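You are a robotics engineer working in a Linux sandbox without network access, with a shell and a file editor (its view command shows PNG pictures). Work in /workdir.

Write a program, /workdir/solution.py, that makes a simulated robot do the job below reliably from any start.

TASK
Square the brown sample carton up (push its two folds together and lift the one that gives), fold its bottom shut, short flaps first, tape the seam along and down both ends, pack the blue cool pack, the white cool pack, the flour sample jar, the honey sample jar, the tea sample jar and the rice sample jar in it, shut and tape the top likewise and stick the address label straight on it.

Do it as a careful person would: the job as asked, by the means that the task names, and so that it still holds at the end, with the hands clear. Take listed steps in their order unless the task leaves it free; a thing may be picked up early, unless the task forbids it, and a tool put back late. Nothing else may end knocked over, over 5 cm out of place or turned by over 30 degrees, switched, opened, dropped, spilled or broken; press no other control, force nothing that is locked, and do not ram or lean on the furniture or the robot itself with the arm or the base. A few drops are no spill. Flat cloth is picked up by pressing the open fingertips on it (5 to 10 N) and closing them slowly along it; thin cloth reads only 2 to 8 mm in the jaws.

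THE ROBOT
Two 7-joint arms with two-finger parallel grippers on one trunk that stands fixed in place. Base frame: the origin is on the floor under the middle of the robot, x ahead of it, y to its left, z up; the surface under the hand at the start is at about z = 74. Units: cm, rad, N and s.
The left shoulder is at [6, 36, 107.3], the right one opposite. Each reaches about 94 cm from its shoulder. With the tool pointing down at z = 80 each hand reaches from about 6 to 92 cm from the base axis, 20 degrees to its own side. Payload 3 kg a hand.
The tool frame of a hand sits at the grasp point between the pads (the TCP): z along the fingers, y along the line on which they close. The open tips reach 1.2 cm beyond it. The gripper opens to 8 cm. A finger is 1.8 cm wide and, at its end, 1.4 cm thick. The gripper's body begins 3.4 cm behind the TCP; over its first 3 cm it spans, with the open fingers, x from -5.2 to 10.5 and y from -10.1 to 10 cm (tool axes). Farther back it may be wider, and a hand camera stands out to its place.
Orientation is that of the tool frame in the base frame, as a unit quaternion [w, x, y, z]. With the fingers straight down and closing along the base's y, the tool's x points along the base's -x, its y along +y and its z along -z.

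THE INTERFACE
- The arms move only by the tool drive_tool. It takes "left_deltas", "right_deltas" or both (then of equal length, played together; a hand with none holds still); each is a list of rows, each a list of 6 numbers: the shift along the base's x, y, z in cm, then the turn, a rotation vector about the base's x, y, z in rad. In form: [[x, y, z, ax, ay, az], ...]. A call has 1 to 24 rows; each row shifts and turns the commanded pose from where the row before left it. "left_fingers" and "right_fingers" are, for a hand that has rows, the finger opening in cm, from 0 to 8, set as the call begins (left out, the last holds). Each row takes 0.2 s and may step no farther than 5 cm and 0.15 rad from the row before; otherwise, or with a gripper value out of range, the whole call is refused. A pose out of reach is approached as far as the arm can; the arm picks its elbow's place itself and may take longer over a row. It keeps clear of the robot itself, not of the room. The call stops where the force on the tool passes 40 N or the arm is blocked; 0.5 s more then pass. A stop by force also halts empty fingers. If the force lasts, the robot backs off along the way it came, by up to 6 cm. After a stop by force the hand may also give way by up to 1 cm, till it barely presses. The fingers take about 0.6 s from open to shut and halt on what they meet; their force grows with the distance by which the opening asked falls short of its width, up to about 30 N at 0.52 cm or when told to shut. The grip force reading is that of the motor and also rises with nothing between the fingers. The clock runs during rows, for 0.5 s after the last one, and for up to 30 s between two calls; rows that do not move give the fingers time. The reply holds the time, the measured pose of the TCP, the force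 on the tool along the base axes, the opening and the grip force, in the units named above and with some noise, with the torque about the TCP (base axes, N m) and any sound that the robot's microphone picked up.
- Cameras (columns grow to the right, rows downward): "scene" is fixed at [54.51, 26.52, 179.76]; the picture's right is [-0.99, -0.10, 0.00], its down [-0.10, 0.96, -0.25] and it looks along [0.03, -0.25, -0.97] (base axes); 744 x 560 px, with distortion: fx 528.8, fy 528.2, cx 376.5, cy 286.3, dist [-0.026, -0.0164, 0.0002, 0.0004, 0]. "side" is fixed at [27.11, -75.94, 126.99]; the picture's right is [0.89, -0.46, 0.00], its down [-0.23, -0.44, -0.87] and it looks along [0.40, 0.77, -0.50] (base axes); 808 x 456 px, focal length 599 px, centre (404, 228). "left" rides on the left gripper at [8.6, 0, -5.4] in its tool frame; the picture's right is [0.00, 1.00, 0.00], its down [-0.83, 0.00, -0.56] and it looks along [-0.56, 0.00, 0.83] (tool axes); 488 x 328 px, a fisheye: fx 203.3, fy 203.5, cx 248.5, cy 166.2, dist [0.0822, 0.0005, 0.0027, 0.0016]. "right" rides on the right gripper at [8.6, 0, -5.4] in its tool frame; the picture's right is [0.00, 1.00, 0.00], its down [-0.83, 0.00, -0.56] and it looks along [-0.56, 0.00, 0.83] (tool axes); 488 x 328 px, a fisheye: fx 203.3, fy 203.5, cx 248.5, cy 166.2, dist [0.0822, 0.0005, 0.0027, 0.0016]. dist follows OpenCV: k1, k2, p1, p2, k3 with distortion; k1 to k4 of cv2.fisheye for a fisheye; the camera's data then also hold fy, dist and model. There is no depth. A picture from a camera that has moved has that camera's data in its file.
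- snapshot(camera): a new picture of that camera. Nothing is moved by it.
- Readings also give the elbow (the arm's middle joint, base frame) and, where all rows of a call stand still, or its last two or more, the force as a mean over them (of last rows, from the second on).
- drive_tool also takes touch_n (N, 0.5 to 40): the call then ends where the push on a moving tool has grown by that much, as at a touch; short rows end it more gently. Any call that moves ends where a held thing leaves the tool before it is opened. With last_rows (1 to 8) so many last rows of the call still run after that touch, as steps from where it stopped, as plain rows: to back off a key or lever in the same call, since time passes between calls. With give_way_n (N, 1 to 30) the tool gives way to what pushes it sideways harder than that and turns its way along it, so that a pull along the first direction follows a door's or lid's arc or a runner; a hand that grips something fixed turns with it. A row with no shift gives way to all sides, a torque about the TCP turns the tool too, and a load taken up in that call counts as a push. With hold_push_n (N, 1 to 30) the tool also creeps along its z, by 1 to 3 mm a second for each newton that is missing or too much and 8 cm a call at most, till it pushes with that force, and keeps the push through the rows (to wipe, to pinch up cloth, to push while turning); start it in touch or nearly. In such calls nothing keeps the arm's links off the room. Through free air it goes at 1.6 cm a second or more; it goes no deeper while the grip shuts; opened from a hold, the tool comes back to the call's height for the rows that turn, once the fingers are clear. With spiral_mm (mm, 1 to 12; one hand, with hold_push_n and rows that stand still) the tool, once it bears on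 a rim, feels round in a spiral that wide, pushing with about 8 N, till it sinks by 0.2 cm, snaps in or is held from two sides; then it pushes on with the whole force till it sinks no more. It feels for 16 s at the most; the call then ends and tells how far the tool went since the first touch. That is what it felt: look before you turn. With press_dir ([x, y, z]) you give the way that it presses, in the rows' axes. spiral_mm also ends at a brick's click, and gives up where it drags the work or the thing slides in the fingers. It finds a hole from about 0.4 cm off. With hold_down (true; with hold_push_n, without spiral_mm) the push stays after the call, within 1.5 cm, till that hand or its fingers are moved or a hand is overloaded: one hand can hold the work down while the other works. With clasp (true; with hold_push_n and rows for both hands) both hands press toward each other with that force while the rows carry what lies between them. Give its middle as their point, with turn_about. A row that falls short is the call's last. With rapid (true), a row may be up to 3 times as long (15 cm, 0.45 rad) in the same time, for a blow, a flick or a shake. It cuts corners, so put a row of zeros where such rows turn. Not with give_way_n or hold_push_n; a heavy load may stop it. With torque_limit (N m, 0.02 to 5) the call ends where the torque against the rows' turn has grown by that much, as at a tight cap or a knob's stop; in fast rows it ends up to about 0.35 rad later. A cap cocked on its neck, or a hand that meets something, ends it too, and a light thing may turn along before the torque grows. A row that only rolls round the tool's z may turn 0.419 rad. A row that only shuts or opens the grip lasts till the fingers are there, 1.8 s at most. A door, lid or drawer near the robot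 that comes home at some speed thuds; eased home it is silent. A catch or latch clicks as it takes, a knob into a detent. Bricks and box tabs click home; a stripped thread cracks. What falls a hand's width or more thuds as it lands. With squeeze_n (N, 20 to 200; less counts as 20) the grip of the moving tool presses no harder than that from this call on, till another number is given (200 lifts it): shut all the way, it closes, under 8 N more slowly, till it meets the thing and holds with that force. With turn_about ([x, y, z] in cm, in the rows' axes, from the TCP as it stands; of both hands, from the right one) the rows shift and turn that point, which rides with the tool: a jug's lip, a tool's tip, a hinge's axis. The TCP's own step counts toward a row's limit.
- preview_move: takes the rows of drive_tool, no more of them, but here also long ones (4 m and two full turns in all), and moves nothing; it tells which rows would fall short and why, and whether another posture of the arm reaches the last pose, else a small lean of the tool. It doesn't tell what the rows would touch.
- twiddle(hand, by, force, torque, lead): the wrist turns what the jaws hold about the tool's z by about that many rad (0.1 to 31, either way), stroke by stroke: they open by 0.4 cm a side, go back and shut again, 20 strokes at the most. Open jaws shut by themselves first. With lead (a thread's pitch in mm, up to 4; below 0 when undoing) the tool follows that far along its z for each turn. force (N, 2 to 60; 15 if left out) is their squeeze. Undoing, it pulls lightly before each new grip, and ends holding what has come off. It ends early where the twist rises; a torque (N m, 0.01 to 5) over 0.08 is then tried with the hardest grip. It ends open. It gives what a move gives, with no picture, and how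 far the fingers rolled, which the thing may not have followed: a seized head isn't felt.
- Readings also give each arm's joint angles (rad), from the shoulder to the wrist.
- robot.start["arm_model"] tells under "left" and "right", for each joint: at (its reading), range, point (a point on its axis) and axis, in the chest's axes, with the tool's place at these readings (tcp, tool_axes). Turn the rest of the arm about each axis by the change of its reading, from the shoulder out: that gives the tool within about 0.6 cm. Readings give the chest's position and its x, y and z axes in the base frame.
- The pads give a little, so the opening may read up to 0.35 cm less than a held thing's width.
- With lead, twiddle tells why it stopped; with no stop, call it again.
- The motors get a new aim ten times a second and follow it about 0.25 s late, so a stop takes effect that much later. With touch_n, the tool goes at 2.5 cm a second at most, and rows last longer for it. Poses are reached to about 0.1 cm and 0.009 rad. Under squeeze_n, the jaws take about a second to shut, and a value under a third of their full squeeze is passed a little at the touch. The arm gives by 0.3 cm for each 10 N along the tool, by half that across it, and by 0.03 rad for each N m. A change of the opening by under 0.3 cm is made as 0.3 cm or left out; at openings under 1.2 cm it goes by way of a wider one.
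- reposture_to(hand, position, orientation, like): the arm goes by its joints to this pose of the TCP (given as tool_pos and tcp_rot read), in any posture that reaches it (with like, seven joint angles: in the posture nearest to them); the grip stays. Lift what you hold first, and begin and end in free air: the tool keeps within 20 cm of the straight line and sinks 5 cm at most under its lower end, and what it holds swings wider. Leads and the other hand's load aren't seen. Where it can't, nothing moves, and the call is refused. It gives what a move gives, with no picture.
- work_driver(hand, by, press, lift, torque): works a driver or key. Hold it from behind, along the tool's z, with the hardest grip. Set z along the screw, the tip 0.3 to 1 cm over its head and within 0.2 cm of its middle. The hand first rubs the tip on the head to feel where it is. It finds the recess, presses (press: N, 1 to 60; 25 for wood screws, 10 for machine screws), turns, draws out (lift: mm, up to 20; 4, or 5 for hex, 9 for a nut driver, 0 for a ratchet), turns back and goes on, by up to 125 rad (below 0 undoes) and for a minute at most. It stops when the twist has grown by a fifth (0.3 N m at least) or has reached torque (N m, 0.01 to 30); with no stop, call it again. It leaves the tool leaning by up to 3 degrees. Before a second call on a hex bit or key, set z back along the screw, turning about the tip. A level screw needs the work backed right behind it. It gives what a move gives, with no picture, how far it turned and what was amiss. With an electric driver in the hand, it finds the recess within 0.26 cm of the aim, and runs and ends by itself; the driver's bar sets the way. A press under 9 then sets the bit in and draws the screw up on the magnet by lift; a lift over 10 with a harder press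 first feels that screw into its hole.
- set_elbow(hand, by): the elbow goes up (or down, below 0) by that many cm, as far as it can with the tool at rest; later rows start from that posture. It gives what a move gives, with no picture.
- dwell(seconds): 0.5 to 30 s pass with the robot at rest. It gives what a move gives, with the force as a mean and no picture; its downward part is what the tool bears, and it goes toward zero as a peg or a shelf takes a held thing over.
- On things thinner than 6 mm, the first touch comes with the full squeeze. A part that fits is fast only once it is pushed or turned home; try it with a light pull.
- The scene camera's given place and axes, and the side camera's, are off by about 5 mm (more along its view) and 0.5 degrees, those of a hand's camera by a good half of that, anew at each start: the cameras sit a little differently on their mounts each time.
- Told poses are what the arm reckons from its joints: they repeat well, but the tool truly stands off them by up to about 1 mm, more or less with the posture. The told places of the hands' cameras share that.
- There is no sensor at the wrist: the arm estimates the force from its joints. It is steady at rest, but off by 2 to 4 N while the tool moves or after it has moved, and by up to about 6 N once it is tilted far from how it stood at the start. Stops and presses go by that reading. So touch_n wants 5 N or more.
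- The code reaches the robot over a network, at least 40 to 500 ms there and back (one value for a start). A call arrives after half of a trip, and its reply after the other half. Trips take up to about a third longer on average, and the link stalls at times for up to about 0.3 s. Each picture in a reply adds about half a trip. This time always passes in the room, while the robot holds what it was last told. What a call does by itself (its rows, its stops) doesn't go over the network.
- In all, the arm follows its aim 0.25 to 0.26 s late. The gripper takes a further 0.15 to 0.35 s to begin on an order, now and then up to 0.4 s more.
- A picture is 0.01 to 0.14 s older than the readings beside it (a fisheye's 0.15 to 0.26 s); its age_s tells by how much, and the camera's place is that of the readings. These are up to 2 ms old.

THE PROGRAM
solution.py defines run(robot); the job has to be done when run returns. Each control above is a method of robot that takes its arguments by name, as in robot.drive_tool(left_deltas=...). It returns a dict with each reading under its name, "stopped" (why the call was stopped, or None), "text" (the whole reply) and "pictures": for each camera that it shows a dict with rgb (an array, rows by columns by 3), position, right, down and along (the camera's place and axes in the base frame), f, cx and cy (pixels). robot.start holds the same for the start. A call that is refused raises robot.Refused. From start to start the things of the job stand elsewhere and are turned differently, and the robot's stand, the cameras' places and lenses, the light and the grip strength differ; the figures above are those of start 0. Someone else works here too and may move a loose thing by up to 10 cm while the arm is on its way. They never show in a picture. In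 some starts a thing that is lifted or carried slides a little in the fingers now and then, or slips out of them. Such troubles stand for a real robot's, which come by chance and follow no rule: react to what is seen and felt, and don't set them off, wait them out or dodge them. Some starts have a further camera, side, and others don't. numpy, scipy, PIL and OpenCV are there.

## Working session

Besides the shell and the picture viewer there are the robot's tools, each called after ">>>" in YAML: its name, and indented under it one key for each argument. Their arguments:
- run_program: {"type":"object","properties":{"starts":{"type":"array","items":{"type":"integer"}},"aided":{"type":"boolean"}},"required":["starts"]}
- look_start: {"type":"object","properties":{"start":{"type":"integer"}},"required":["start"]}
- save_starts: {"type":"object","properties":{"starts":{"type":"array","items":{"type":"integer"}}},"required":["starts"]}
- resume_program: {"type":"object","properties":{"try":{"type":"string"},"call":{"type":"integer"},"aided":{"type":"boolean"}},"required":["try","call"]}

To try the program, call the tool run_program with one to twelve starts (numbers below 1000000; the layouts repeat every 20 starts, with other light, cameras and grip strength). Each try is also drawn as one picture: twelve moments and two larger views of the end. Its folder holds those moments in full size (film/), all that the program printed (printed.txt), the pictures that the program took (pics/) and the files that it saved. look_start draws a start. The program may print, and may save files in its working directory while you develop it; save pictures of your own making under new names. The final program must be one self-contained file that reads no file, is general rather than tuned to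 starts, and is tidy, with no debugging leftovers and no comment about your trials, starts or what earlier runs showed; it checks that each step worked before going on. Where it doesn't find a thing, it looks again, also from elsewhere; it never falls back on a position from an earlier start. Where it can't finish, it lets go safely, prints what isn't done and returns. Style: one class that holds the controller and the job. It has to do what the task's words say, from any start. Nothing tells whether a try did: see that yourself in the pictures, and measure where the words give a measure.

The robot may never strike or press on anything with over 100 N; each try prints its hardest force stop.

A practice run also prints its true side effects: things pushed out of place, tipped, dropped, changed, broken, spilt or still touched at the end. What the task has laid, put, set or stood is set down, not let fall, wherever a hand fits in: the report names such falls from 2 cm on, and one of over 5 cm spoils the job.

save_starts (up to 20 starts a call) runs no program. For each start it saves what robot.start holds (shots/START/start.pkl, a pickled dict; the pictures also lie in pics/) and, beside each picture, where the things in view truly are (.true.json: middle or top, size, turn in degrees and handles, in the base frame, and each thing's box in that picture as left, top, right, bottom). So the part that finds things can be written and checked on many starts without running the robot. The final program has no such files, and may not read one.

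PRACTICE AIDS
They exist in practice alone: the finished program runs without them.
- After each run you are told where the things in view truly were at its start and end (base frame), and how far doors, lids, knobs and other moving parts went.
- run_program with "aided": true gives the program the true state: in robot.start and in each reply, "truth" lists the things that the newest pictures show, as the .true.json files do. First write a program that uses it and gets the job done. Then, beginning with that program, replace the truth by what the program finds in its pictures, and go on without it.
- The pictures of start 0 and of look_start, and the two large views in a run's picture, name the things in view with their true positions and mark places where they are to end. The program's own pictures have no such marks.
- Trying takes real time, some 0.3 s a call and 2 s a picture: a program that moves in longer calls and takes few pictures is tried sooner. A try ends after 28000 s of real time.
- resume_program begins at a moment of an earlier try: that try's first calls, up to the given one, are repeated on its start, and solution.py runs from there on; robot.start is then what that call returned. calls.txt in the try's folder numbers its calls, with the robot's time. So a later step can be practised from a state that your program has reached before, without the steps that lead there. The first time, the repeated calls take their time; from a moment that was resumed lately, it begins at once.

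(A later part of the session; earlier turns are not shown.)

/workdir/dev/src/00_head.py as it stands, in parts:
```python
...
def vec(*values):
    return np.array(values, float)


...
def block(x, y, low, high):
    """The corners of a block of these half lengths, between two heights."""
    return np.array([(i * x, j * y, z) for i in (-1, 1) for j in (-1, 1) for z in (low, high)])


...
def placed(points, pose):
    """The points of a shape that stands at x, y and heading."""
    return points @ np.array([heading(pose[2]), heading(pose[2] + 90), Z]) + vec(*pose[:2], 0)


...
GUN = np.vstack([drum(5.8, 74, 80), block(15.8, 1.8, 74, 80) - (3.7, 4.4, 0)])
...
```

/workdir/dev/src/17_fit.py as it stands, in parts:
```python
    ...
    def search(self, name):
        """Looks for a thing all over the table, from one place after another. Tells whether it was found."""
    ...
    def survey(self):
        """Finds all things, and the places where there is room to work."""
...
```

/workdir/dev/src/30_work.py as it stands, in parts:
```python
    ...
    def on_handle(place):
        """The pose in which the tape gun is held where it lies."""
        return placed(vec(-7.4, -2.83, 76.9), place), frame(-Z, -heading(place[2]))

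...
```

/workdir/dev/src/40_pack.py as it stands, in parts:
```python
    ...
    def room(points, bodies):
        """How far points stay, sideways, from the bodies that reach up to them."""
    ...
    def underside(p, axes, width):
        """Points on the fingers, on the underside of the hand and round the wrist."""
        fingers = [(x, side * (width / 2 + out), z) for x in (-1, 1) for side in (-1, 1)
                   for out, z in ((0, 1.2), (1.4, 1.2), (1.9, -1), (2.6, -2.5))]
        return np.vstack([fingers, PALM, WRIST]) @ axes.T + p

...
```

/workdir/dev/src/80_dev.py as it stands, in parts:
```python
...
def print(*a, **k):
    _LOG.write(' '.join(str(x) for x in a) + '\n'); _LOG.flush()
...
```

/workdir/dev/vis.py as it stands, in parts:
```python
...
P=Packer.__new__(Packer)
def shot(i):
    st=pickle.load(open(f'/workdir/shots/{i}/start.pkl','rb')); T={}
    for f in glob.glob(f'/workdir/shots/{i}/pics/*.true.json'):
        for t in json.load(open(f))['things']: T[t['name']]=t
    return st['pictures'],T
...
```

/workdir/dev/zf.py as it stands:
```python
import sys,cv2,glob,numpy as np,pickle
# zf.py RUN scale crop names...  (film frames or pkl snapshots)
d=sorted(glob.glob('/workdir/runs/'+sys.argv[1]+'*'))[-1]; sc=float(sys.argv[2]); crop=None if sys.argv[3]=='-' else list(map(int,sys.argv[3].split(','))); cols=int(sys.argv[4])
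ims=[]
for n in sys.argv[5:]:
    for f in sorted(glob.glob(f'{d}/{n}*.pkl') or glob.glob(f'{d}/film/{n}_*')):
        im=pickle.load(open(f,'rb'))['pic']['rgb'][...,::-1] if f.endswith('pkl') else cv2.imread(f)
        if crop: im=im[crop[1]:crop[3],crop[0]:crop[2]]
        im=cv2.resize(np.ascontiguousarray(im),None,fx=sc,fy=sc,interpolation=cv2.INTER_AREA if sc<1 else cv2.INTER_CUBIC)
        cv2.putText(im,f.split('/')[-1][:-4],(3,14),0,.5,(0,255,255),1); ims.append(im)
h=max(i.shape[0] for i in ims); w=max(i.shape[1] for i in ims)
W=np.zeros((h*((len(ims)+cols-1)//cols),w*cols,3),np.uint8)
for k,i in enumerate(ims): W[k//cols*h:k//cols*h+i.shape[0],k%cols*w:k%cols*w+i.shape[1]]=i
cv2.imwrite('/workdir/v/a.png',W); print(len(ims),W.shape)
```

```bash
cd /workdir/dev; cat src/80_dev.py src/89_run.py xt.py sm lf; ls ../runs | tail -5
```

```text
import re, pickle, base64, time, json
np.set_printoptions(precision=2, suppress=True, linewidth=200)
_LOG = open('log.txt', 'w')
def print(*a, **k):
    _LOG.write(' '.join(str(x) for x in a) + '\n'); _LOG.flush()
ROWS = CFG.get('rows', 24)
class Dev(Packer):
    n = 0; stops = 0; stage = ''; shots = 0
    def __init__(self, robot):
        if CFG.get('state'): robot.start.setdefault('arm_model', None)
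        super().__init__(robot)
    def note(self, *a):
        if a[0] == 'spot' and a[3] is not None:
            t = self.seen.get(a[1].replace('flat', 'brown sample').replace('tape', 'red tape').replace('label', 'address label'))
            if t:
                c, w = vec(*t['centre'][:2], 0), t['yaw']
                tp = {'flat carton': c + 8.5 * heading(w) + (w + 90) * Z, 'tape gun': placed(vec(3.52, 1.02, w), [*c[:2], w]), 'label': c - .75 * heading(w + 90) + (w + 90) * Z}.get(a[1], c + (w + 90) * Z)
                e = a[3] - tp; e[2] = 0 if 'jar' in a[1] else (e[2] + 90) % 180 - 90
                a = (*a[:3], a[3].round(1), 'err', e.round(1), 'BAD' if a[2] > THINGS[a[1]][0] and (np.linalg.norm(e[:2]) > 1 or abs(e[2]) > 5) else '')
        if a[0] == 'carton':
            t = self.T('inside')
            if t: a = (*a, 'true', vec(*(vec(*t['top']) - self.middle)[:2], (t['yaw'] - self.yaw + 90) % 180 - 90).round(1))
        print('   note', *a)
    seen = {}; was = {}
    def T(self, name, reply=None):
        for t in (reply or self.now).get('truth') or []:
            if t['name'].endswith(name): return t
    def brief(self):
        o = []
        for t in self.now.get('truth') or []:
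            n = t['name'].replace('brown sample carton', '').strip()
            if 'moves' in t:
                k = ''.join(w[0] if w != 'back' else 'k' for w in n.split()[:2])
                if abs(t['now']) > 1.5 and k not in ('kw', 'rw') and not (self.level == TOP_UP and k[1] in 'bw'): o.append(k + f"={t['now']:.0f}")
            elif 'gun' in n and 2 < self.width('right') < 3.2 and self.now['right_gripper_force'] > 8:
                p, axes = self.pose('right'); o.append(f"G{((vec(*t['centre']) - p) @ axes).round(1).tolist()}t{t['tilt']}")
            elif n == '': o.append(f"C{t['centre']}y{t['yaw']:.0f}t{t['tilt']}")
        return ' '.join(sorted(o))
    def call(self, name, **args):
        if self.n - self.base > CFG.get('budget', 900) or self.stops > 7: raise SystemExit('budget')
        q0 = np.array(self.now['left_joint angles']); r = super().call(name, **args); self.n += 1
        for t in r.get('truth') or []: self.seen[t['name']] = t
        if name != 'snapshot':
            hands = [self.pose(h)[0] for h in HANDS if .02 < self.width(h) < 5.2 and r[h + '_gripper_force'] > 8]
            for t in r.get('truth') or []:
                if 'centre' in t and 'moves' not in t and not re.search('wall|flap|inside', t['name']) and ('carton' not in t['name'] or self.stage in ('survey', 'park')):
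                    c = vec(*t['centre']); o = self.was.get(t['name'])
                    held = any(np.linalg.norm(h - c) < 14 for h in hands)
                    if o is not None and not held and (np.linalg.norm(c - o[0]) > .45 or abs(t.get('tilt', 0) - o[1]) > 10):
                        print('   MOVED', t['name'], o[0], '->', c, 'yaw', t['yaw'], 'tilt', t.get('tilt'))
                    if o is None or not held: self.was[t['name']] = (c, t.get('tilt', 0))
        self.stops += 'passed its limit' in str(r.get('stopped')) or 'blocked' in str(r.get('stopped'))
        if name == 'snapshot':
            self.shots += 1
            pickle.dump({'pic': r['pictures'][args['camera']], 'read': {k: v for k, v in self.now.items() if k != 'pictures'}, 'truth': r.get('truth'), 'box': (self.middle, self.yaw, self.level), 'shape': self.shape, 'places': dict(self.places), 'table': (self.edge, self.wall)},
                        open(f"{self.n:03d}_{self.stage}_{args['camera']}.pkl", 'wb'))
            return r
        out = f"[{self.n}] {r['t']:.0f}s {self.stage}"
        for h in HANDS:
            if h + '_deltas' in args or name != 'drive_tool':
                q = np.array(r[h + '_joint angles']); rg = np.array(self.robot.start['arm_model'][h]['range']) if 'arm_model' in self.robot.start else None
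                mg = np.minimum(q - LO, HI - q)
                out += f" {h[0].upper()}{self.pose(h)[0].round(1).tolist()} F{self.force(h).round(0).astype(int).tolist()} w{self.width(h):.1f}"
                if r[h + '_gripper_force'] > 8: out += f"g{r[h + '_gripper_force']:.0f}"
                if h == 'left':
                    gap = min(self.wall - self.arm(h, q + k * (q0 - q))[2] for k in (np.linspace(0, .9, 10) if name == 'reposture_to' else [0]))
                    if gap < 2.5: out += f" elb{gap:.1f}"
                if mg.min() < .2: out += f" !q{mg.argmin() + 1}:{q[mg.argmin()]:.2f}"
        out += ' ' + self.brief()
        for line in r['text'].split('\n'):
            if line and not line.startswith(('t:', 'left_', 'right_', 'chest', 'left joints allow', 'right joints allow', 'stops so far')): out += ' | ' + line[:170]
        print(out.replace(', ', ',').replace('heard: ', '~'))
        return r
    def snap(self, camera):
        try: return self.call('snapshot', camera=camera)
        except Trouble: return self.call('snapshot', camera='scene')
    def true_box(self):
        t = self.T('inside')
        if t and self.middle is not None:
            d = vec(*t['top']) - self.at(0, 0, 0); print('   box off', np.round([d @ self.along, d @ self.across, (t['yaw'] - self.yaw + 90) % 180 - 90], 1), self.middle[:2])
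    def run(self):
        self.base = 0; first = None
        if CFG.get('state'):
            st = pickle.loads(base64.b64decode(CFG['state'])); self.__dict__.update(st); self.base = self.n; first = st['stage']
        try:
            for name, step in self.steps():
                if first and name != first: continue
                first = None; self.stage = name
                st = {k: v for k, v in self.__dict__.items() if k not in ('robot', 'now', 'base')}
                pickle.dump(st, open(f'state_{name}.pkl', 'wb'))
                print(f'== {name} at call {self.n}', 'qL', np.round(self.now['left_joint angles'], 1), 'qR', np.round(self.now['right_joint angles'], 1))
                self.attempt(step)
                self.true_box()
                if name == CFG.get('until'): break
        except Stuck as e:
            print('TROUBLE', e)
        except Exception:
            import traceback; print(traceback.format_exc())
        self.stage = 'end'; self.snap('side')
LO = np.array([-2.86, -1.73, -2.86, .1, -2.86, -.58, -3.65]); HI = np.array([2.86, 1.73, 2.86, 3.04, 2.86, 3.12, 2.08])
def run(robot):
    Dev(robot).run()

def tape_seam(self):
    end = LONG + CARD / 2
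    self.retire('right')
    self.take_gun()
    self.hold_seam()
    self.shift('right', 3 * Z, step=1)
    p, axes = self.gun_at(6, 4, 86)
    self.go('right', (vec(min(self.aim['right'][0][0], 56), -54, 88), None), (p - 18 * self.across, axes),
            self.gun_at(end + 4, 4, 86), step=3, turn=.1)
    self.gauge_gun()
    self.go('right', self.gun_at(end + 4, 4, 86), self.gun_at(end + 3.5, -4.5, 86), step=3, turn=.1)
    far = end + 2.4 - self.roll_on(end + 2.4, -4.5, 86, -self.along, 5.5, 2.1)
    self.go('right', self.gun_at(far - .3, -4.5, 86), self.gun_at(far - .9, -.4, 86), self.gun_at(far - .2, .9, 86),
            self.gun_at(far - .4, 1.8, 86), step=.5)
    self.gauge_gun()
    top = 1.45 - self.roll_on(end - .6, 1.7, 86, -Z, 7, 2)
    self.go('right', self.gun_at(end - .6, top, 86), self.gun_at(end - 3, top, 88), self.gun_at(end - 7.6, top, 88), step=.6)
    self.hold_side()
    self.gun_reach += top - .87
    near = -end - .8
    self.go('right', *[self.gun_at(*spot) for spot in ((0, .75, 70), (-6, .55, 52), (near + 1, .4, 40))], step=1, turn=.06)
    self.go('right', *[self.gun_at(*spot) for spot in ((near - .7, .4, 40), (near - 1.9, .3, 40), (near - 2.2, -.8, 22))], step=.5, turn=.06)
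    keep = self.gun_turn, self.gun_sunk
    self.gauge_gun()
    def pose(a, h, pitch, lat, yaw):
        p, axes = self.gun_at(a, h, pitch); c = self.at(a, 0, self.level + h)
        return c + rot(Z, yaw) @ (p - c) + lat * self.across, rot(Z, yaw) @ axes
    h = -1.2
    for k, (pitch, lat, yaw) in enumerate([(22, 0, 0), (22, 0, 0), (22, .8, 0), (22, -.8, 0), (22, 0, 3), (22, 0, -3), (32, 0, 0), (40, 0, 0), (40, .8, 0), (40, -.8, 0), (40, 0, 3), (40, 0, -3)]):
        if k == 1: self.gun_turn, self.gun_sunk = keep
        self.go('right', pose(near - 1.5, h, pitch, lat, yaw), (None, None), (None, None), step=.5, turn=.05)
        rest = self.force('right'); self.heard = ''; fs = []
        for a in np.arange(-.9, 1.3, .3):
            self.go('right', pose(near + a, h, pitch, lat, yaw), (None, None), (None, None))
            fs.append(round((rest - self.force('right')) @ self.along, 1))
            if 'rip' in self.heard or fs[-1] > 8.5: break
        g = self.T('gun'); b = self.T('inside'); d = vec(*g['centre']) - vec(*b['top'])
        print('X', pitch, lat, yaw, 'h', h, np.array(fs), self.heard, 'gun across', round(d @ heading(b['yaw'] - 90), 1), g['yaw'], g['tilt'], b['yaw'])
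        self.go('right', pose(near - 1.5, h, pitch, lat, yaw), step=.5)
        if 'rip' in self.heard: h -= 1.8
        if h < -5: break
    self.go('right', self.gun_at(near - 4, -4.4, 40), self.gun_at(near - 4, 5, 40), step=1.5)
    self.shift('right', -18 * self.across + 6 * self.along)
    self.shift('left', 3 * Z, step=1.5)
Dev.tape_seam = tape_seam
#!/usr/bin/env python3
"""summary of the last N runs: ./sm N [regex]"""
import sys,glob,re
ds=sorted(glob.glob('/workdir/runs/*/'))[-int(sys.argv[1]):]; pat=sys.argv[2] if len(sys.argv)>2 else r'stopped|leant|of reach|thud|crack|BAD|TROUBLE|Error|MOVED|Mishap|note (check)|elb|!q[^4]'
for d in ds:
    L=open(d+'log.txt').read().split('\n'); st=[l.split()[1] for l in L if l.startswith('==')]
    off=[max(abs(float(x)) for x in re.findall(r'-?[\d.]+',l.split(']')[0])[:2]) for l in L if 'box off' in l][1:]
    print('##',d.split('/')[-2],'last',st[-1] if st else None,'maxoff',max(off,default=0))
    stage=''
    for i,l in enumerate(L):
        if l.startswith('=='): stage=l.split()[1]
        f=[int(x) for m in re.findall(r' F\[([-\d,]+)\]',l) for x in m.split(',')]
        if l.startswith('   MOVED') and (stage in ('top','label') or stage in ('blue','white','flour','honey','tea','rice') and re.search(r'-> \[ *\d+\.\d* +-(1|2|3)\d.*tilt \d$',l)): continue
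        if stage=='survey' and 'elb2' in l: continue
        if stage=='flip': l=re.sub(r'!q5:2.[67]','',l)
        if 'note gauge' in l and max(abs(float(x)) for x in re.findall(r'-?[\d.]+(?:e-?\d+)?',l.split(']')[0]))>1.5: print('  ',stage,l[:60])
        if 'MOVED red' in l and stage in ('park','tape2'): continue
        if re.search(pat,l) or (f and max(map(abs,f))>30):
            l=re.sub(r' (fb|kb|lb|rb)=\d+| lw=\d+| C\[.*?t\d+|; the commanded.*|sample |cool ','',l); l=re.sub(r'(\.\d\d)\d+',r'\1',l)
            print('  ',(stage+' ' if l.startswith(' ') else '')+re.sub(' +',' ',l)[:170])
#!/bin/bash
# ./lf RUN STAGE [width]: the log of one stage
d=$(ls -d /workdir/runs/$1* | tail -1); sed -n "/^== $2 /,/^== /p" $d/log.txt | sed -E 's/ (fb|kb|lb|rb|lw)=90//g; s/^\[([0-9]+)\] [0-9]+s [a-z0-9]+/\1/; s/(\.[0-9]{2})[0-9]+/\1/g; s/; the commanded.*//' | cut -c1-${3:-150}
058_start8
059_start12
059_start3
059_start6
060_start6
```

```bash
cd /workdir/dev; for r in 059_start12 059_start3 059_start6 058_start8; do echo "## $r"; grep -E "note (rips|gauge)|Mishap|^==" ../runs/$r/log.txt | cut -c1-110 | sed -n '/== tape /,$p' | head -24; done; ./lf 059_start12 tape 140 | head -70
```

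```text
## 059_start12
== tape at call 130 qL [ 0.7 -0.   0.1  2.4  0.9  0.1  0.6] qR [-0.2  0.5  0.   1.5  0.5  1.7 -0.8]
Mishap: a pose is out of reach
Mishap: a pose is out of reach
Mishap: a pose is out of reach
Mishap: a pose is out of reach
## 059_start3
== tape at call 120 qL [ 0.7 -0.   0.1  2.4  0.9  0.1  0.6] qR [-0.2  0.5  0.   1.5  0.5  1.7 -0.8]
Mishap: a pose is out of reach
Mishap: a pose is out of reach
Mishap: a pose is out of reach
Mishap: a pose is out of reach
## 059_start6
== tape at call 130 qL [ 0.7 -0.2  0.3  2.6  0.9  0.1  0.7] qR [-0.1  0.2 -0.1  1.9  0.5  1.6 -0.9]
   note gauge [ 0.   -0.3   0.11] -0.08351746719528474
   note rips far 2 0.6
   note gauge [-0.    0.02 -0.  ] -0.016672885656942693
   note rips top 8 1.0
   note gauge [-0.03 -3.44 -0.55] -0.34634906361999374
   note rips near 0 0 0.2
== flip at call 220 qL [ 0.1 -0.4  0.1  2.4  0.   1.1  0.2] qR [-0.3 -0.4 -0.   2.4 -0.   1.1 -0.3]
Mishap: a pose is out of reach
Mishap: a pose is out of reach
Mishap: a pose is out of reach
Mishap: a pose is out of reach
## 058_start8
== tape at call 131 qL [0.6 0.  0.1 2.3 1.  0.4 0.2] qR [-0.2  0.3 -0.1  1.8  0.6  1.5 -0.7]
   note gauge [-0.01 -0.31 -0.15] -0.1281492565262411
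   note gauge [-0.01 -0.29 -0.16] -0.11451069372130773
   note gauge [-0.01 -1.   -0.32] -0.09566440650318186
   note gauge [ 0.09 -1.21  1.88] -0.14230465771707823
== tape at call 130 qL [ 0.7 -0.   0.1  2.4  0.9  0.1  0.6] qR [-0.2  0.5  0.   1.5  0.5  1.7 -0.8]
131 R[66.5,-35.0,110.1] F[0,0,-2] w8.0 C[52.9,-13.0,87.6]y-148t90 fb=49 kb=51 lb=89 rb=89
132 L[47.6,-5.1,104.3] F[-2,1,0] w8.0 R[48.0,-48.1,110.0] F[1,0,-2] w8.0 C[52.9,-13.0,87.6]y-148t90 fb=49 kb=51 lb=89 rb=89
133 L[47.6,-5.1,104.3] F[-3,0,0] w8.0 R[60.4,-63.4,106.0] F[1,-2,-2] w8.0 C[52.9,-13.0,87.6]y-148t90 fb=49 kb=51 lb=89 rb=89
134 R[60.4,-63.4,100.0] F[0,0,0] w8.0 C[52.9,-13.0,87.6]y-148t90 fb=49 kb=51 lb=89 rb=89
   note spot tape gun 0.56 [ 64.3 -63.4 359.8] err [ 0.2 -0.1 -0.2] 
136 R[56.8,-66.2,81.9] F[0,0,-1] w6.0 C[52.9,-13.0,87.6]y-148t90 fb=49 kb=51 lb=89 rb=89
137 R[56.9,-66.2,77.0] F[-1,0,0] w6.0 C[52.9,-13.0,87.6]y-148t90 fb=49 kb=51 lb=89 rb=89
138 R[56.9,-66.2,77.0] F[-1,0,0] w2.2g22 C[52.9,-13.0,87.6]y-148t90 G[-3.7,1.8,0.1]t0 fb=49 kb=51 lb=89 rb=89
140 L[50.1,-24.4,101.2] F[0,0,0] w6.0 C[52.9,-13.0,87.6]y-148t90 G[-3.7,1.8,0.1]t0 fb=49 kb=51 lb=89 rb=89
141 L[50.2,-24.5,94.8] F[0,0,7] w5.9 C[52.9,-12.9,87.6]y-148t90 G[-3.7,1.8,0.1]t0 fb=84 kb=85 lb=89
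142 L[50.2,-24.5,94.6] F[0,0,8] w5.8 C[52.9,-12.9,87.6]y-148t90 G[-3.8,1.8,0.1]t0 fb=86 kb=86
143 L[50.2,-24.5,94.4] F[-2,0,9] w5.8 C[52.9,-12.9,87.6]y-148t90 G[-3.8,1.8,0.1]t0 fb=88 kb=88
144 L[50.2,-24.4,94.3] F[0,-2,9] w5.8 C[52.8,-12.9,87.6]y-148t90 G[-3.8,1.8,0.1]t0
145 L[50.2,-24.5,94.2] F[0,-1,12] w5.8 C[52.9,-12.9,87.6]y-148t90 G[-3.8,1.8,0.1]t0
146 L[50.2,-24.5,94.2] F[-1,0,14] w5.8 C[52.9,-12.9,87.6]y-148t90 G[-3.8,1.8,0.0]t0
147 L[50.2,-24.5,94.2] F[0,0,17] w5.8 C[52.9,-13.0,87.6]y-148t90 G[-3.7,1.8,0.0]t0
148 L[50.2,-24.5,94.2] F[-1,0,17] w5.8 C[52.9,-13.0,87.6]y-148t90 G[-3.7,1.8,0.0]t0
149 L[50.2,-24.6,94.2] F[0,0,18] w5.8 C[52.9,-13.0,87.6]y-148t90 G[-3.8,1.8,0.0]t0
150 R[56.8,-66.2,79.9] F[0,0,-6] w2.2g22 C[52.9,-13.0,87.6]y-148t90 G[-3.7,1.8,0.0]t0
151 R[68.4,-37.4,107.7] F[1,1,-4] w2.2g22 C[52.9,-13.0,87.6]y-148t90 G[-3.7,1.7,-0.0]t67 | right hand out of reach,approached as far as the 
Mishap: a pose is out of reach
152 L[50.2,-24.6,94.2] F[0,-1,19] w5.8 R[68.3,-37.3,107.8] F[1,1,-3] w2.2g22 C[52.9,-13.0,87.6]y-148t90 G[-3.6,1.7,0.0]t67
153 L[50.2,-24.6,94.2] F[0,-1,19] w5.8 C[52.9,-13.0,87.6]y-148t90 G[-3.6,1.7,0.0]t67
154 L[49.8,-24.6,96.0] F[0,1,1] w6.0 C[52.4,-12.9,87.7]y-147t90 G[-3.7,1.7,0.0]t67 fb=72 kb=75 lb=89 rb=89
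155 L[49.8,-24.6,106.0] F[0,0,-1] w6.0 C[52.4,-12.9,87.6]y-147t90 G[-3.7,1.7,0.0]t67 fb=53 kb=53 lb=89 rb=89
156 R[68.4,-37.4,107.8] F[1,2,-5] w2.2g22 C[52.4,-12.9,87.6]y-147t90 G[-3.6,1.7,0.0]t67 fb=53 kb=53 lb=89 rb=89 | right hand out of reach,ap
Mishap: a pose is out of reach
157 L[49.8,-24.6,106.0] F[0,0,0] w6.0 R[68.4,-37.4,107.8] F[1,2,-5] w2.2g22 C[52.4,-12.9,87.6]y-147t90 G[-3.6,1.7,0.0]t67 fb=53 kb=53 lb=89 
158 L[49.8,-24.6,106.0] F[0,0,0] w6.0 C[52.4,-12.9,87.6]y-147t90 G[-3.6,1.7,0.0]t67 fb=53 kb=53 lb=89 rb=89
159 L[49.3,-24.9,108.9] F[0,0,-1] w6.0 C[52.4,-12.9,87.6]y-147t90 G[-3.6,1.7,0.0]t67 fb=53 kb=53 lb=89 rb=89
160 L[49.4,-24.9,108.9] F[0,0,-1] w6.0 C[52.4,-12.9,87.6]y-147t90 G[-3.6,1.7,0.0]t67 fb=53 kb=53 lb=89 rb=89
161 R[68.4,-37.4,107.8] F[0,2,-6] w2.2g22 C[52.4,-12.9,87.6]y-147t90 G[-3.6,1.7,0.1]t67 fb=53 kb=53 lb=89 rb=89 | right hand out of reach,ap
Mishap: a pose is out of reach
162 L[49.3,-24.9,108.9] F[0,0,-1] w6.0 R[68.4,-37.4,107.8] F[0,2,-6] w2.2g22 C[52.4,-12.9,87.6]y-147t90 G[-3.7,1.7,0.0]t67 fb=53 kb=53 lb=89
163 L[49.4,-24.9,108.9] F[0,0,-1] w6.0 C[52.4,-12.9,87.6]y-147t90 G[-3.7,1.7,0.0]t67 fb=53 kb=53 lb=89 rb=89
164 L[49.0,-25.1,111.9] F[0,0,0] w6.0 C[52.4,-12.9,87.6]y-147t90 G[-3.6,1.7,0.0]t67 fb=53 kb=53 lb=89 rb=89
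165 L[49.0,-25.2,111.9] F[0,0,0] w6.0 C[52.4,-12.9,87.6]y-147t90 G[-3.7,1.7,0.0]t67 fb=53 kb=53 lb=89 rb=89
166 R[68.4,-37.5,107.8] F[1,2,-6] w2.2g22 C[52.4,-12.9,87.6]y-147t90 G[-3.7,1.7,-0.0]t67 fb=53 kb=53 lb=89 rb=89 | right hand out of reach,a
Mishap: a pose is out of reach
TROUBLE a pose is out of reach
```

```bash
cd /workdir/dev; cat sub.py vis.py v6.py; ls ../shots | tr '\n' ' '; ls ../shots/0 ../shots/0/pics; cat lay.py | head -30; ls ../runs/057_start8/*.pkl | xargs -n1 basename | tr '\n' ' '
```

```text
def sub(f,a,b):
    f='/workdir/dev/src/'+f; s=open(f).read(); assert s.count(a)==1,(f,a,s.count(a)); open(f,'w').write(s.replace(a,b))
def fun(f,name,new):
    """replace a whole method"""
    import re
    f='/workdir/dev/src/'+f; s=open(f).read()
    m=re.search(r'(    @\w+\n)?    def '+name+r'\(.*?(?=\n    (def |@|# ---)|\Z)',s,re.S); assert m,name
    new=new.strip('\n'); open(f,'w').write(s[:m.start()]+(new+'\n' if new else '')+s[m.end()+(0 if new else 1):])
import glob,pickle,json,numpy as np,cv2,time
exec(''.join(open(f).read() for f in sorted(glob.glob('/workdir/dev/src/*.py')) if int(f.split('/')[-1][:2])<80))
np.set_printoptions(precision=2,suppress=True,linewidth=200)
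P=Packer.__new__(Packer)
def shot(i):
    st=pickle.load(open(f'/workdir/shots/{i}/start.pkl','rb')); T={}
    for f in glob.glob(f'/workdir/shots/{i}/pics/*.true.json'):
        for t in json.load(open(f))['things']: T[t['name']]=t
    return st['pictures'],T
def show(ims,cols,name='a'):
    ims=[np.clip(i,0,255).astype(np.uint8) for i in ims]; ims=[np.dstack([i]*3) if i.ndim==2 else i for i in ims]
    while len(ims)%cols: ims.append(0*ims[0])
    cv2.imwrite(f'/workdir/v/{name}.png',np.vstack([np.hstack(ims[k:k+cols]) for k in range(0,len(ims),cols)])[...,::-1])
def pk(run):
    out=[pickle.load(open(f,'rb')) for f in sorted(glob.glob(f'/workdir/runs/{run}/[0-9]*.pkl'))]; T={}
    for d in out:
        for t in d['truth'] or []: T[t['name']]=t
    return out,T
def cim(ch,sc=.5): return cv2.resize((ch['rgb']*150*ch['seen'][...,None])[::-1,::-1].astype(np.float32),None,fx=sc,fy=sc,interpolation=cv2.INTER_AREA)
from vis import *
import sys
ims=[]
for run in sorted(glob.glob('/workdir/runs/'+sys.argv[1]+'*')):
  for st in ('tape','tape2','rub'):
    fs=sorted(glob.glob(f'{run}/*_{st}_right.pkl'))[-2:]
    row=[]; out=[]
    for f,end in zip(fs,(-1,1)):
        d=pickle.load(open(f,'rb')); P.middle,P.yaw,P.level=d['box']; pic=d['pic']
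        a,c=np.meshgrid(np.arange(-22,22,.2),np.arange(-9,9,.2),indexing='ij')
        over=np.clip(abs(a)-12.4,0,None)
        pts=P.at(0,0,P.level)+np.clip(a,-12.4,12.4)[...,None]*P.along+c[...,None]*P.across-over[...,None]*Z
        rgb=P.colours(pic,pts); row.append(rgb)
        red=(rgb[...,0]-rgb[...,1])/rgb.sum(2)
        g=lambda lo,hi:(np.median(red[(end*a>lo)&(end*a<hi)&(abs(c)<1.2)])/np.median(red[(end*a>lo)&(end*a<hi)&(abs(c)>4)&(abs(c)<7)]))
        out+=[round(g(lo,lo+2),2) for lo in (0,3,6,9,13,15,17,19)]
    print(run[-8:],st,np.array(out))
    ims.append(np.hstack(row)*1.3)
show(ims,9 if len(ims)>=9 else len(ims))
0 1 10 11 12 13 14 15 16 17 18 19 2 3 4 5 6 7 8 9 ../shots/0:
pics
start.pkl

../shots/0/pics:
000_left.json
000_left.png
000_left.true.json
000_right.json
000_right.png
000_right.true.json
000_scene.json
000_scene.png
000_scene.true.json
000_side.json
000_side.png
000_side.true.json
import pickle,sys,numpy as np,cv2
from cam import *
ims=[]
for i in range(int(sys.argv[1]),int(sys.argv[2])):
    st=pickle.load(open(f'/workdir/shots/{i}/start.pkl','rb')); c=st['pictures']['scene']
    res=.3; im=ortho(c,(105,60,74),(0,-1,0),(-1,0,0),int(145/res),int(95/res),res).copy()
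    for x in range(20,101,20): cv2.line(im,(0,int((105-x)/res)),(im.shape[1],int((105-x)/res)),(0,255,255),1); cv2.putText(im,str(x),(0,int((105-x)/res)-2),0,.4,(0,0,255),1)
    for y in range(-80,61,20): cv2.line(im,(int((60-y)/res),0),(int((60-y)/res),im.shape[0]),(0,255,255) if y else (255,0,0),1)
    cv2.putText(im,str(i),(25,20),0,.7,(255,0,0),2); ims.append(im)
while len(ims)%4: ims.append(0*ims[0])
save('/workdir/v/a.png',np.vstack([np.hstack(ims[k:k+4]) for k in range(0,len(ims),4)]))
005_survey_left.pkl 006_survey_right.pkl 008_survey_left.pkl 009_survey_right.pkl 014_park_right.pkl 018_park_right.pkl 027_park_right.pkl 031_square_right.pkl 043_square_right.pkl 093_square_right.pkl 096_square_right.pkl 111_standc_right.pkl 114_standc_right.pkl 136_tape_right.pkl 140_tape_right.pkl 155_tape_right.pkl 164_tape_right.pkl 185_tape_right.pkl 210_tape_right.pkl 216_tape_right.pkl 219_tape_right.pkl 249_place_right.pkl 252_place_right.pkl 256_blue_left.pkl 277_white_left.pkl 298_flour_left.pkl 319_honey_left.pkl 339_tea_left.pkl 357_tea_right.pkl 360_tea_right.pkl 364_tea_left.pkl 367_tea_left.pkl 382_rice_left.pkl 400_rice_right.pkl 403_rice_right.pkl 407_rice_left.pkl 410_rice_left.pkl 426_contents_right.pkl 467_tape2_right.pkl 471_tape2_right.pkl 486_tape2_right.pkl 502_tape2_right.pkl 523_tape2_right.pkl 547_tape2_right.pkl 553_tape2_right.pkl 556_tape2_right.pkl 560_label_left.pkl 567_label_left.pkl 592_rub_right.pkl 595_rub_right.pkl 597_end_side.pkl state_blue.pkl state_bottom.pkl state_contents.pkl state_flip.pkl state_flour.pkl state_honey.pkl state_label.pkl state_park.pkl state_place.pkl state_rice.pkl state_rub.pkl state_square.pkl state_stand.pkl state_standc.pkl state_survey.pkl state_tape.pkl state_tape2.pkl state_tea.pkl state_top.pkl state_white.pkl 
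```

```bash
cd /workdir/dev; cat > g3.py <<'E'
from vis import *
import re
backs={}
for i in range(20):
    pics,T=shot(i)
    if i==0: print(list(T))
    g=[t for n,t in T.items() if 'gun' in n][0]
    c,w=vec(*g['centre'][:2],0),g['yaw']; home=placed(vec(3.52,1.02,w),[*c[:2],w])
    lf=[t for n,t in T.items() if 'leaflet' in n or 'sheet' in n or 'card' in n and 'carton' not in n]
    out=[]
    for x in (48.5,57):
        P.middle,P.yaw=vec(x,-20,74),20
        body=placed(block(12.4,8.9,74,84.6),vec(x,-20,20))
        p,axes=P.on_handle(home)
        out.append((round(P.room(placed(GUN,home),[body]),1),round(P.room(P.underside(p,axes,5.2),[body]),1)))
    loose=np.array([t['centre'][:2] for n,t in T.items() if 'jar' in n or 'pack' in n])
    print(i,home.round(0),out,'loose x',loose[:,0].min(),loose[:,0].max(),'y',loose[:,1].min(),loose[:,1].max())
E
python3 g3.py; python3 zf.py 057_start8 .8 - 3 426_contents_right 560_label_left 567_label_left 592_rub_right 595_rub_right 597_end_side
```

```text
['brown sample carton', 'blue cool pack', 'brown sample carton inside', 'white cool pack', 'flour sample jar', 'honey sample jar', 'tea sample jar', 'rice sample jar', 'address label', 'brown sample carton left wall', 'brown sample carton left bottom flap', 'brown sample carton front bottom flap', 'brown sample carton back wall', 'brown sample carton back bottom flap', 'brown sample carton left top flap', 'brown sample carton front top flap']
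6 (730, 1938, 3)Traceback (most recent call last):
  File "/workdir/dev/g3.py", line 7, in <module>
    g=[t for n,t in T.items() if 'gun' in n][0]
      ~~~~~~~~~~~~~~~~~~~~~~~~~~~~~~~~~~~~~~^^^
IndexError: list index out of range
```

View /workdir/v/a.png

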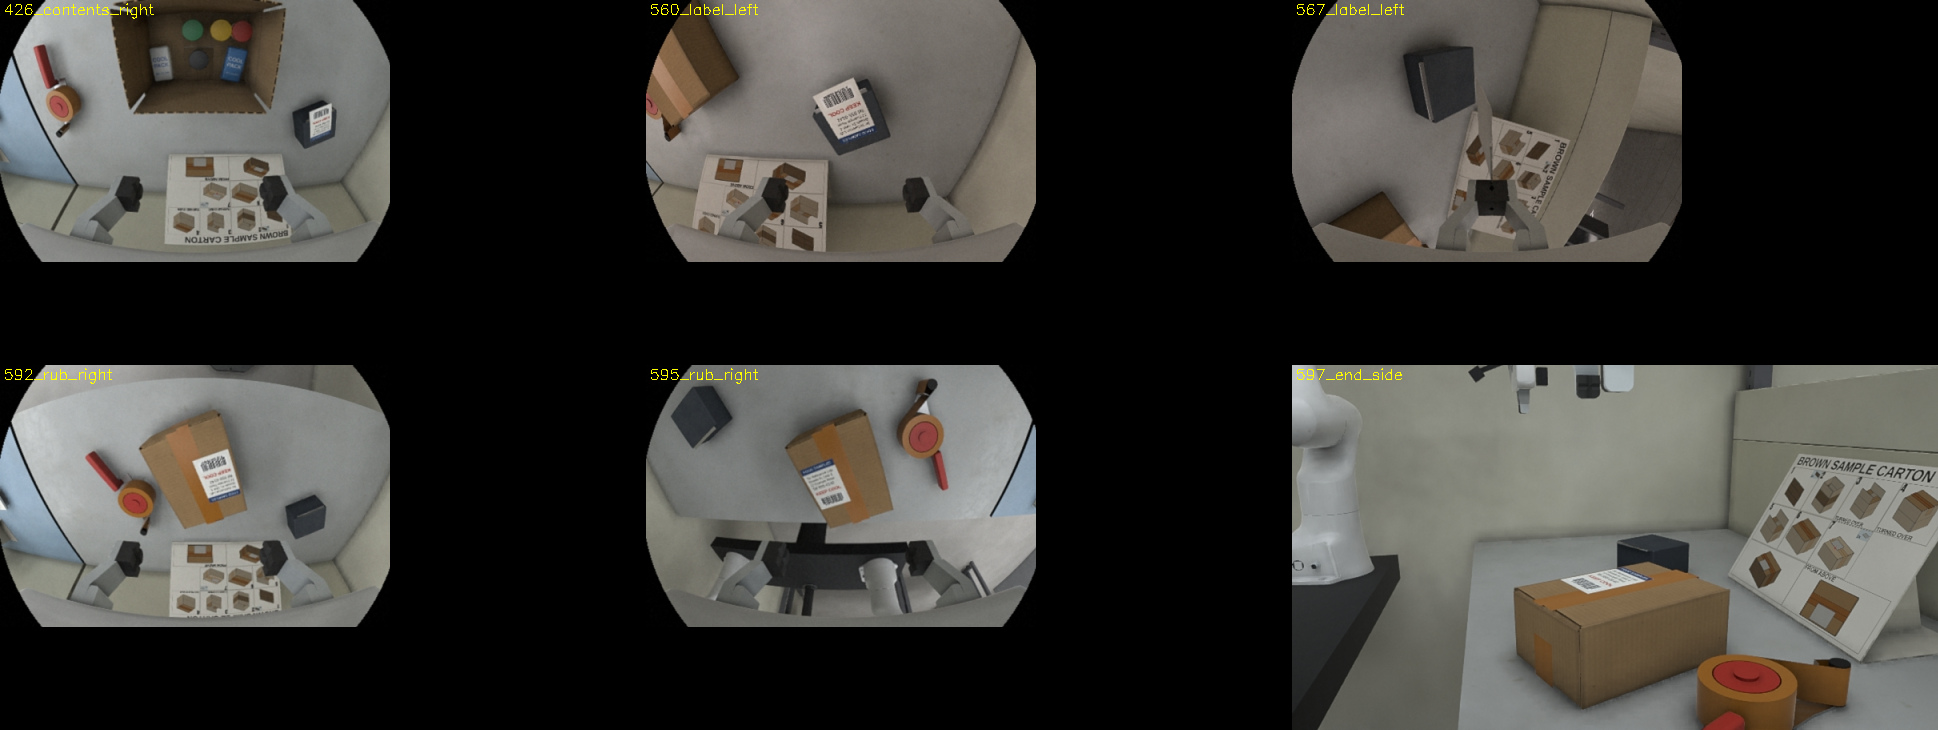

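```bash
cd /workdir/dev; sed -i "s/    if i==0: print(list(T))/    if not [n for n in T if 'gun' in n]: print(i,'no gun'); continue/" g3.py; python3 g3.py; grep -h "note table" ../runs/05[3-9]*/log.txt | sort | uniq | head -20;  grep -m1 "spot tape gun" ../runs/053*/log.txt
```

```text
0 no gun
1 no gun
2 no gun
3 no gun
4 no gun
5 no gun
6 no gun
7 no gun
8 no gun
9 no gun
10 no gun
11 no gun
12 no gun
13 no gun
14 no gun
15 no gun
16 no gun
17 no gun
18 no gun
19 no gun
   note table 19.99999999999998 53.40000000000197 65.59999999999981
   note table 29.599999999999945 61.20000000000206 83.79999999999976
   note table 29.799999999999944 56.20000000000198 77.39999999999978
   note table 30.39999999999994 55.800000000002 83.79999999999976
   note table 30.59999999999994 55.800000000002 83.79999999999976
   note table 34.799999999999926 60.40000000000205 83.79999999999976
   note table 34.799999999999926 60.40000000000205 83.99999999999974
   note table 34.799999999999926 60.80000000000206 89.19999999999973
   note table 34.99999999999993 55.800000000002 84.59999999999974
   note table 34.99999999999993 55.800000000002 84.79999999999974
   note table 35.199999999999925 55.600000000001984 84.39999999999975
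   note table 35.39999999999992 60.40000000000205 72.99999999999979
   note table 39.99999999999991 53.800000000001944 88.79999999999973
   note table 44.79999999999989 55.600000000001984 79.99999999999976
   note table 45.19999999999989 55.600000000001984 93.59999999999971
../runs/053_start0/log.txt:   note spot tape gun 0.49 [ 77.79 -55.61  -8.31]
../runs/053_start1/log.txt:   note spot tape gun 0.49 [ 60.9 -53.7  17.7] err [ 0.4  0.1 -1.3] 
../runs/053_start6/log.txt:   note spot tape gun 0.45 [ 51.1 -51.2 356.9] err [-0.7  1.1 -2.1] BAD
```

```bash
cd /workdir/dev; cat > g3.py <<'E'
from vis import *
import re
seen={}
for d in sorted(glob.glob('/workdir/runs/0[345]*')):
    k=int(d.split('start')[1])%20
    try: L=open(d+'/log.txt').read()
    except: continue
    m=re.search(r'== survey.*?spot tape gun [\d.]+ \[ *([-\d.]+) +([-\d.]+) +([-\d.]+)',L,re.S); t=re.search(r'note table ([\d.]+) ([\d.]+) ([\d.]+)',L)
    if m and t: seen[k]=(vec(*map(float,m.groups())),vec(*map(float,t.groups())))
for i in range(20):
    pics,T=shot(i)
    loose=np.array([t['centre'][:2] for n,t in T.items() if 'jar' in n or 'pack' in n])
    out=''
    if i in seen:
        home,(edge,wall,back)=seen[i]; x=min(max(57,edge+13),back-17.5)
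        body=placed(block(12.4,8.9,74,84.6),vec(x,-20,20)); p,axes=P.on_handle(home)
        out=(home.round(0),round(back),round(P.room(placed(GUN,home),[body]),1),round(P.room(P.underside(p,axes,5.2),[body]),1))
    print(i,out,'loose x',loose[:,0].min(),loose[:,0].max(),'y',loose[:,1].min(),loose[:,1].max())
E
python3 g3.py
```

```text
0 (array([ 78., -56.,  -8.]), 80, 20.0, 20.0) loose x 47.8 66.5 y 0.5 39.3
1 (array([ 61., -54.,  18.]), 77, 18.4, 16.6) loose x 36.6 62.6 y 9.5 37.9
2 (array([ 68., -54.,  -7.]), 83, 20.0, 15.6) loose x 43.7 78.6 y 5.1 36.8
3 (array([ 62., -47.,  37.]), 84, 12.3, 12.6) loose x 37.1 56.4 y 7.2 36.2
4 (array([ 70., -46.,  24.]), 73, 15.1, 14.0) loose x 42.5 58.5 y 8.2 41.1
5 (array([ 57., -55.,   8.]), 85, 18.5, 16.4) loose x 43.1 73.2 y 9.7 38.8
6 (array([ 51., -51.,  -3.]), 66, 15.7, 11.1) loose x 28.9 53.6 y 2.9 31.8
7 (array([ 70., -51.,   7.]), 94, 18.0, 14.5) loose x 47.6 74.1 y 6.7 34.2
8 (array([ 66., -39.,  30.]), 89, 6.0, 5.6) loose x 47.0 71.2 y 17.7 40.5
9  loose x 44.9 57.3 y 10.0 36.7
10 (array([ 60., -46.,   8.]), 84, 10.4, 7.4) loose x 38.2 58.4 y 3.3 37.9
11 (array([ 61., -41.,  28.]), 84, 6.5, 5.8) loose x 35.4 62.3 y 3.8 40.4
12 (array([ 64., -50.,   8.]), 89, 15.8, 12.5) loose x 50.7 67.6 y 8.4 34.5
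13  loose x 35.3 54.0 y 14.3 37.3
14  loose x 35.1 58.1 y 7.3 39.9
15  loose x 52.6 76.9 y 13.4 42.2
16  loose x 38.9 68.6 y 21.3 41.0
17  loose x 49.9 65.9 y 7.8 41.8
18  loose x 40.4 66.5 y 17.5 45.3
19  loose x 36.9 67.0 y 6.4 35.9
```

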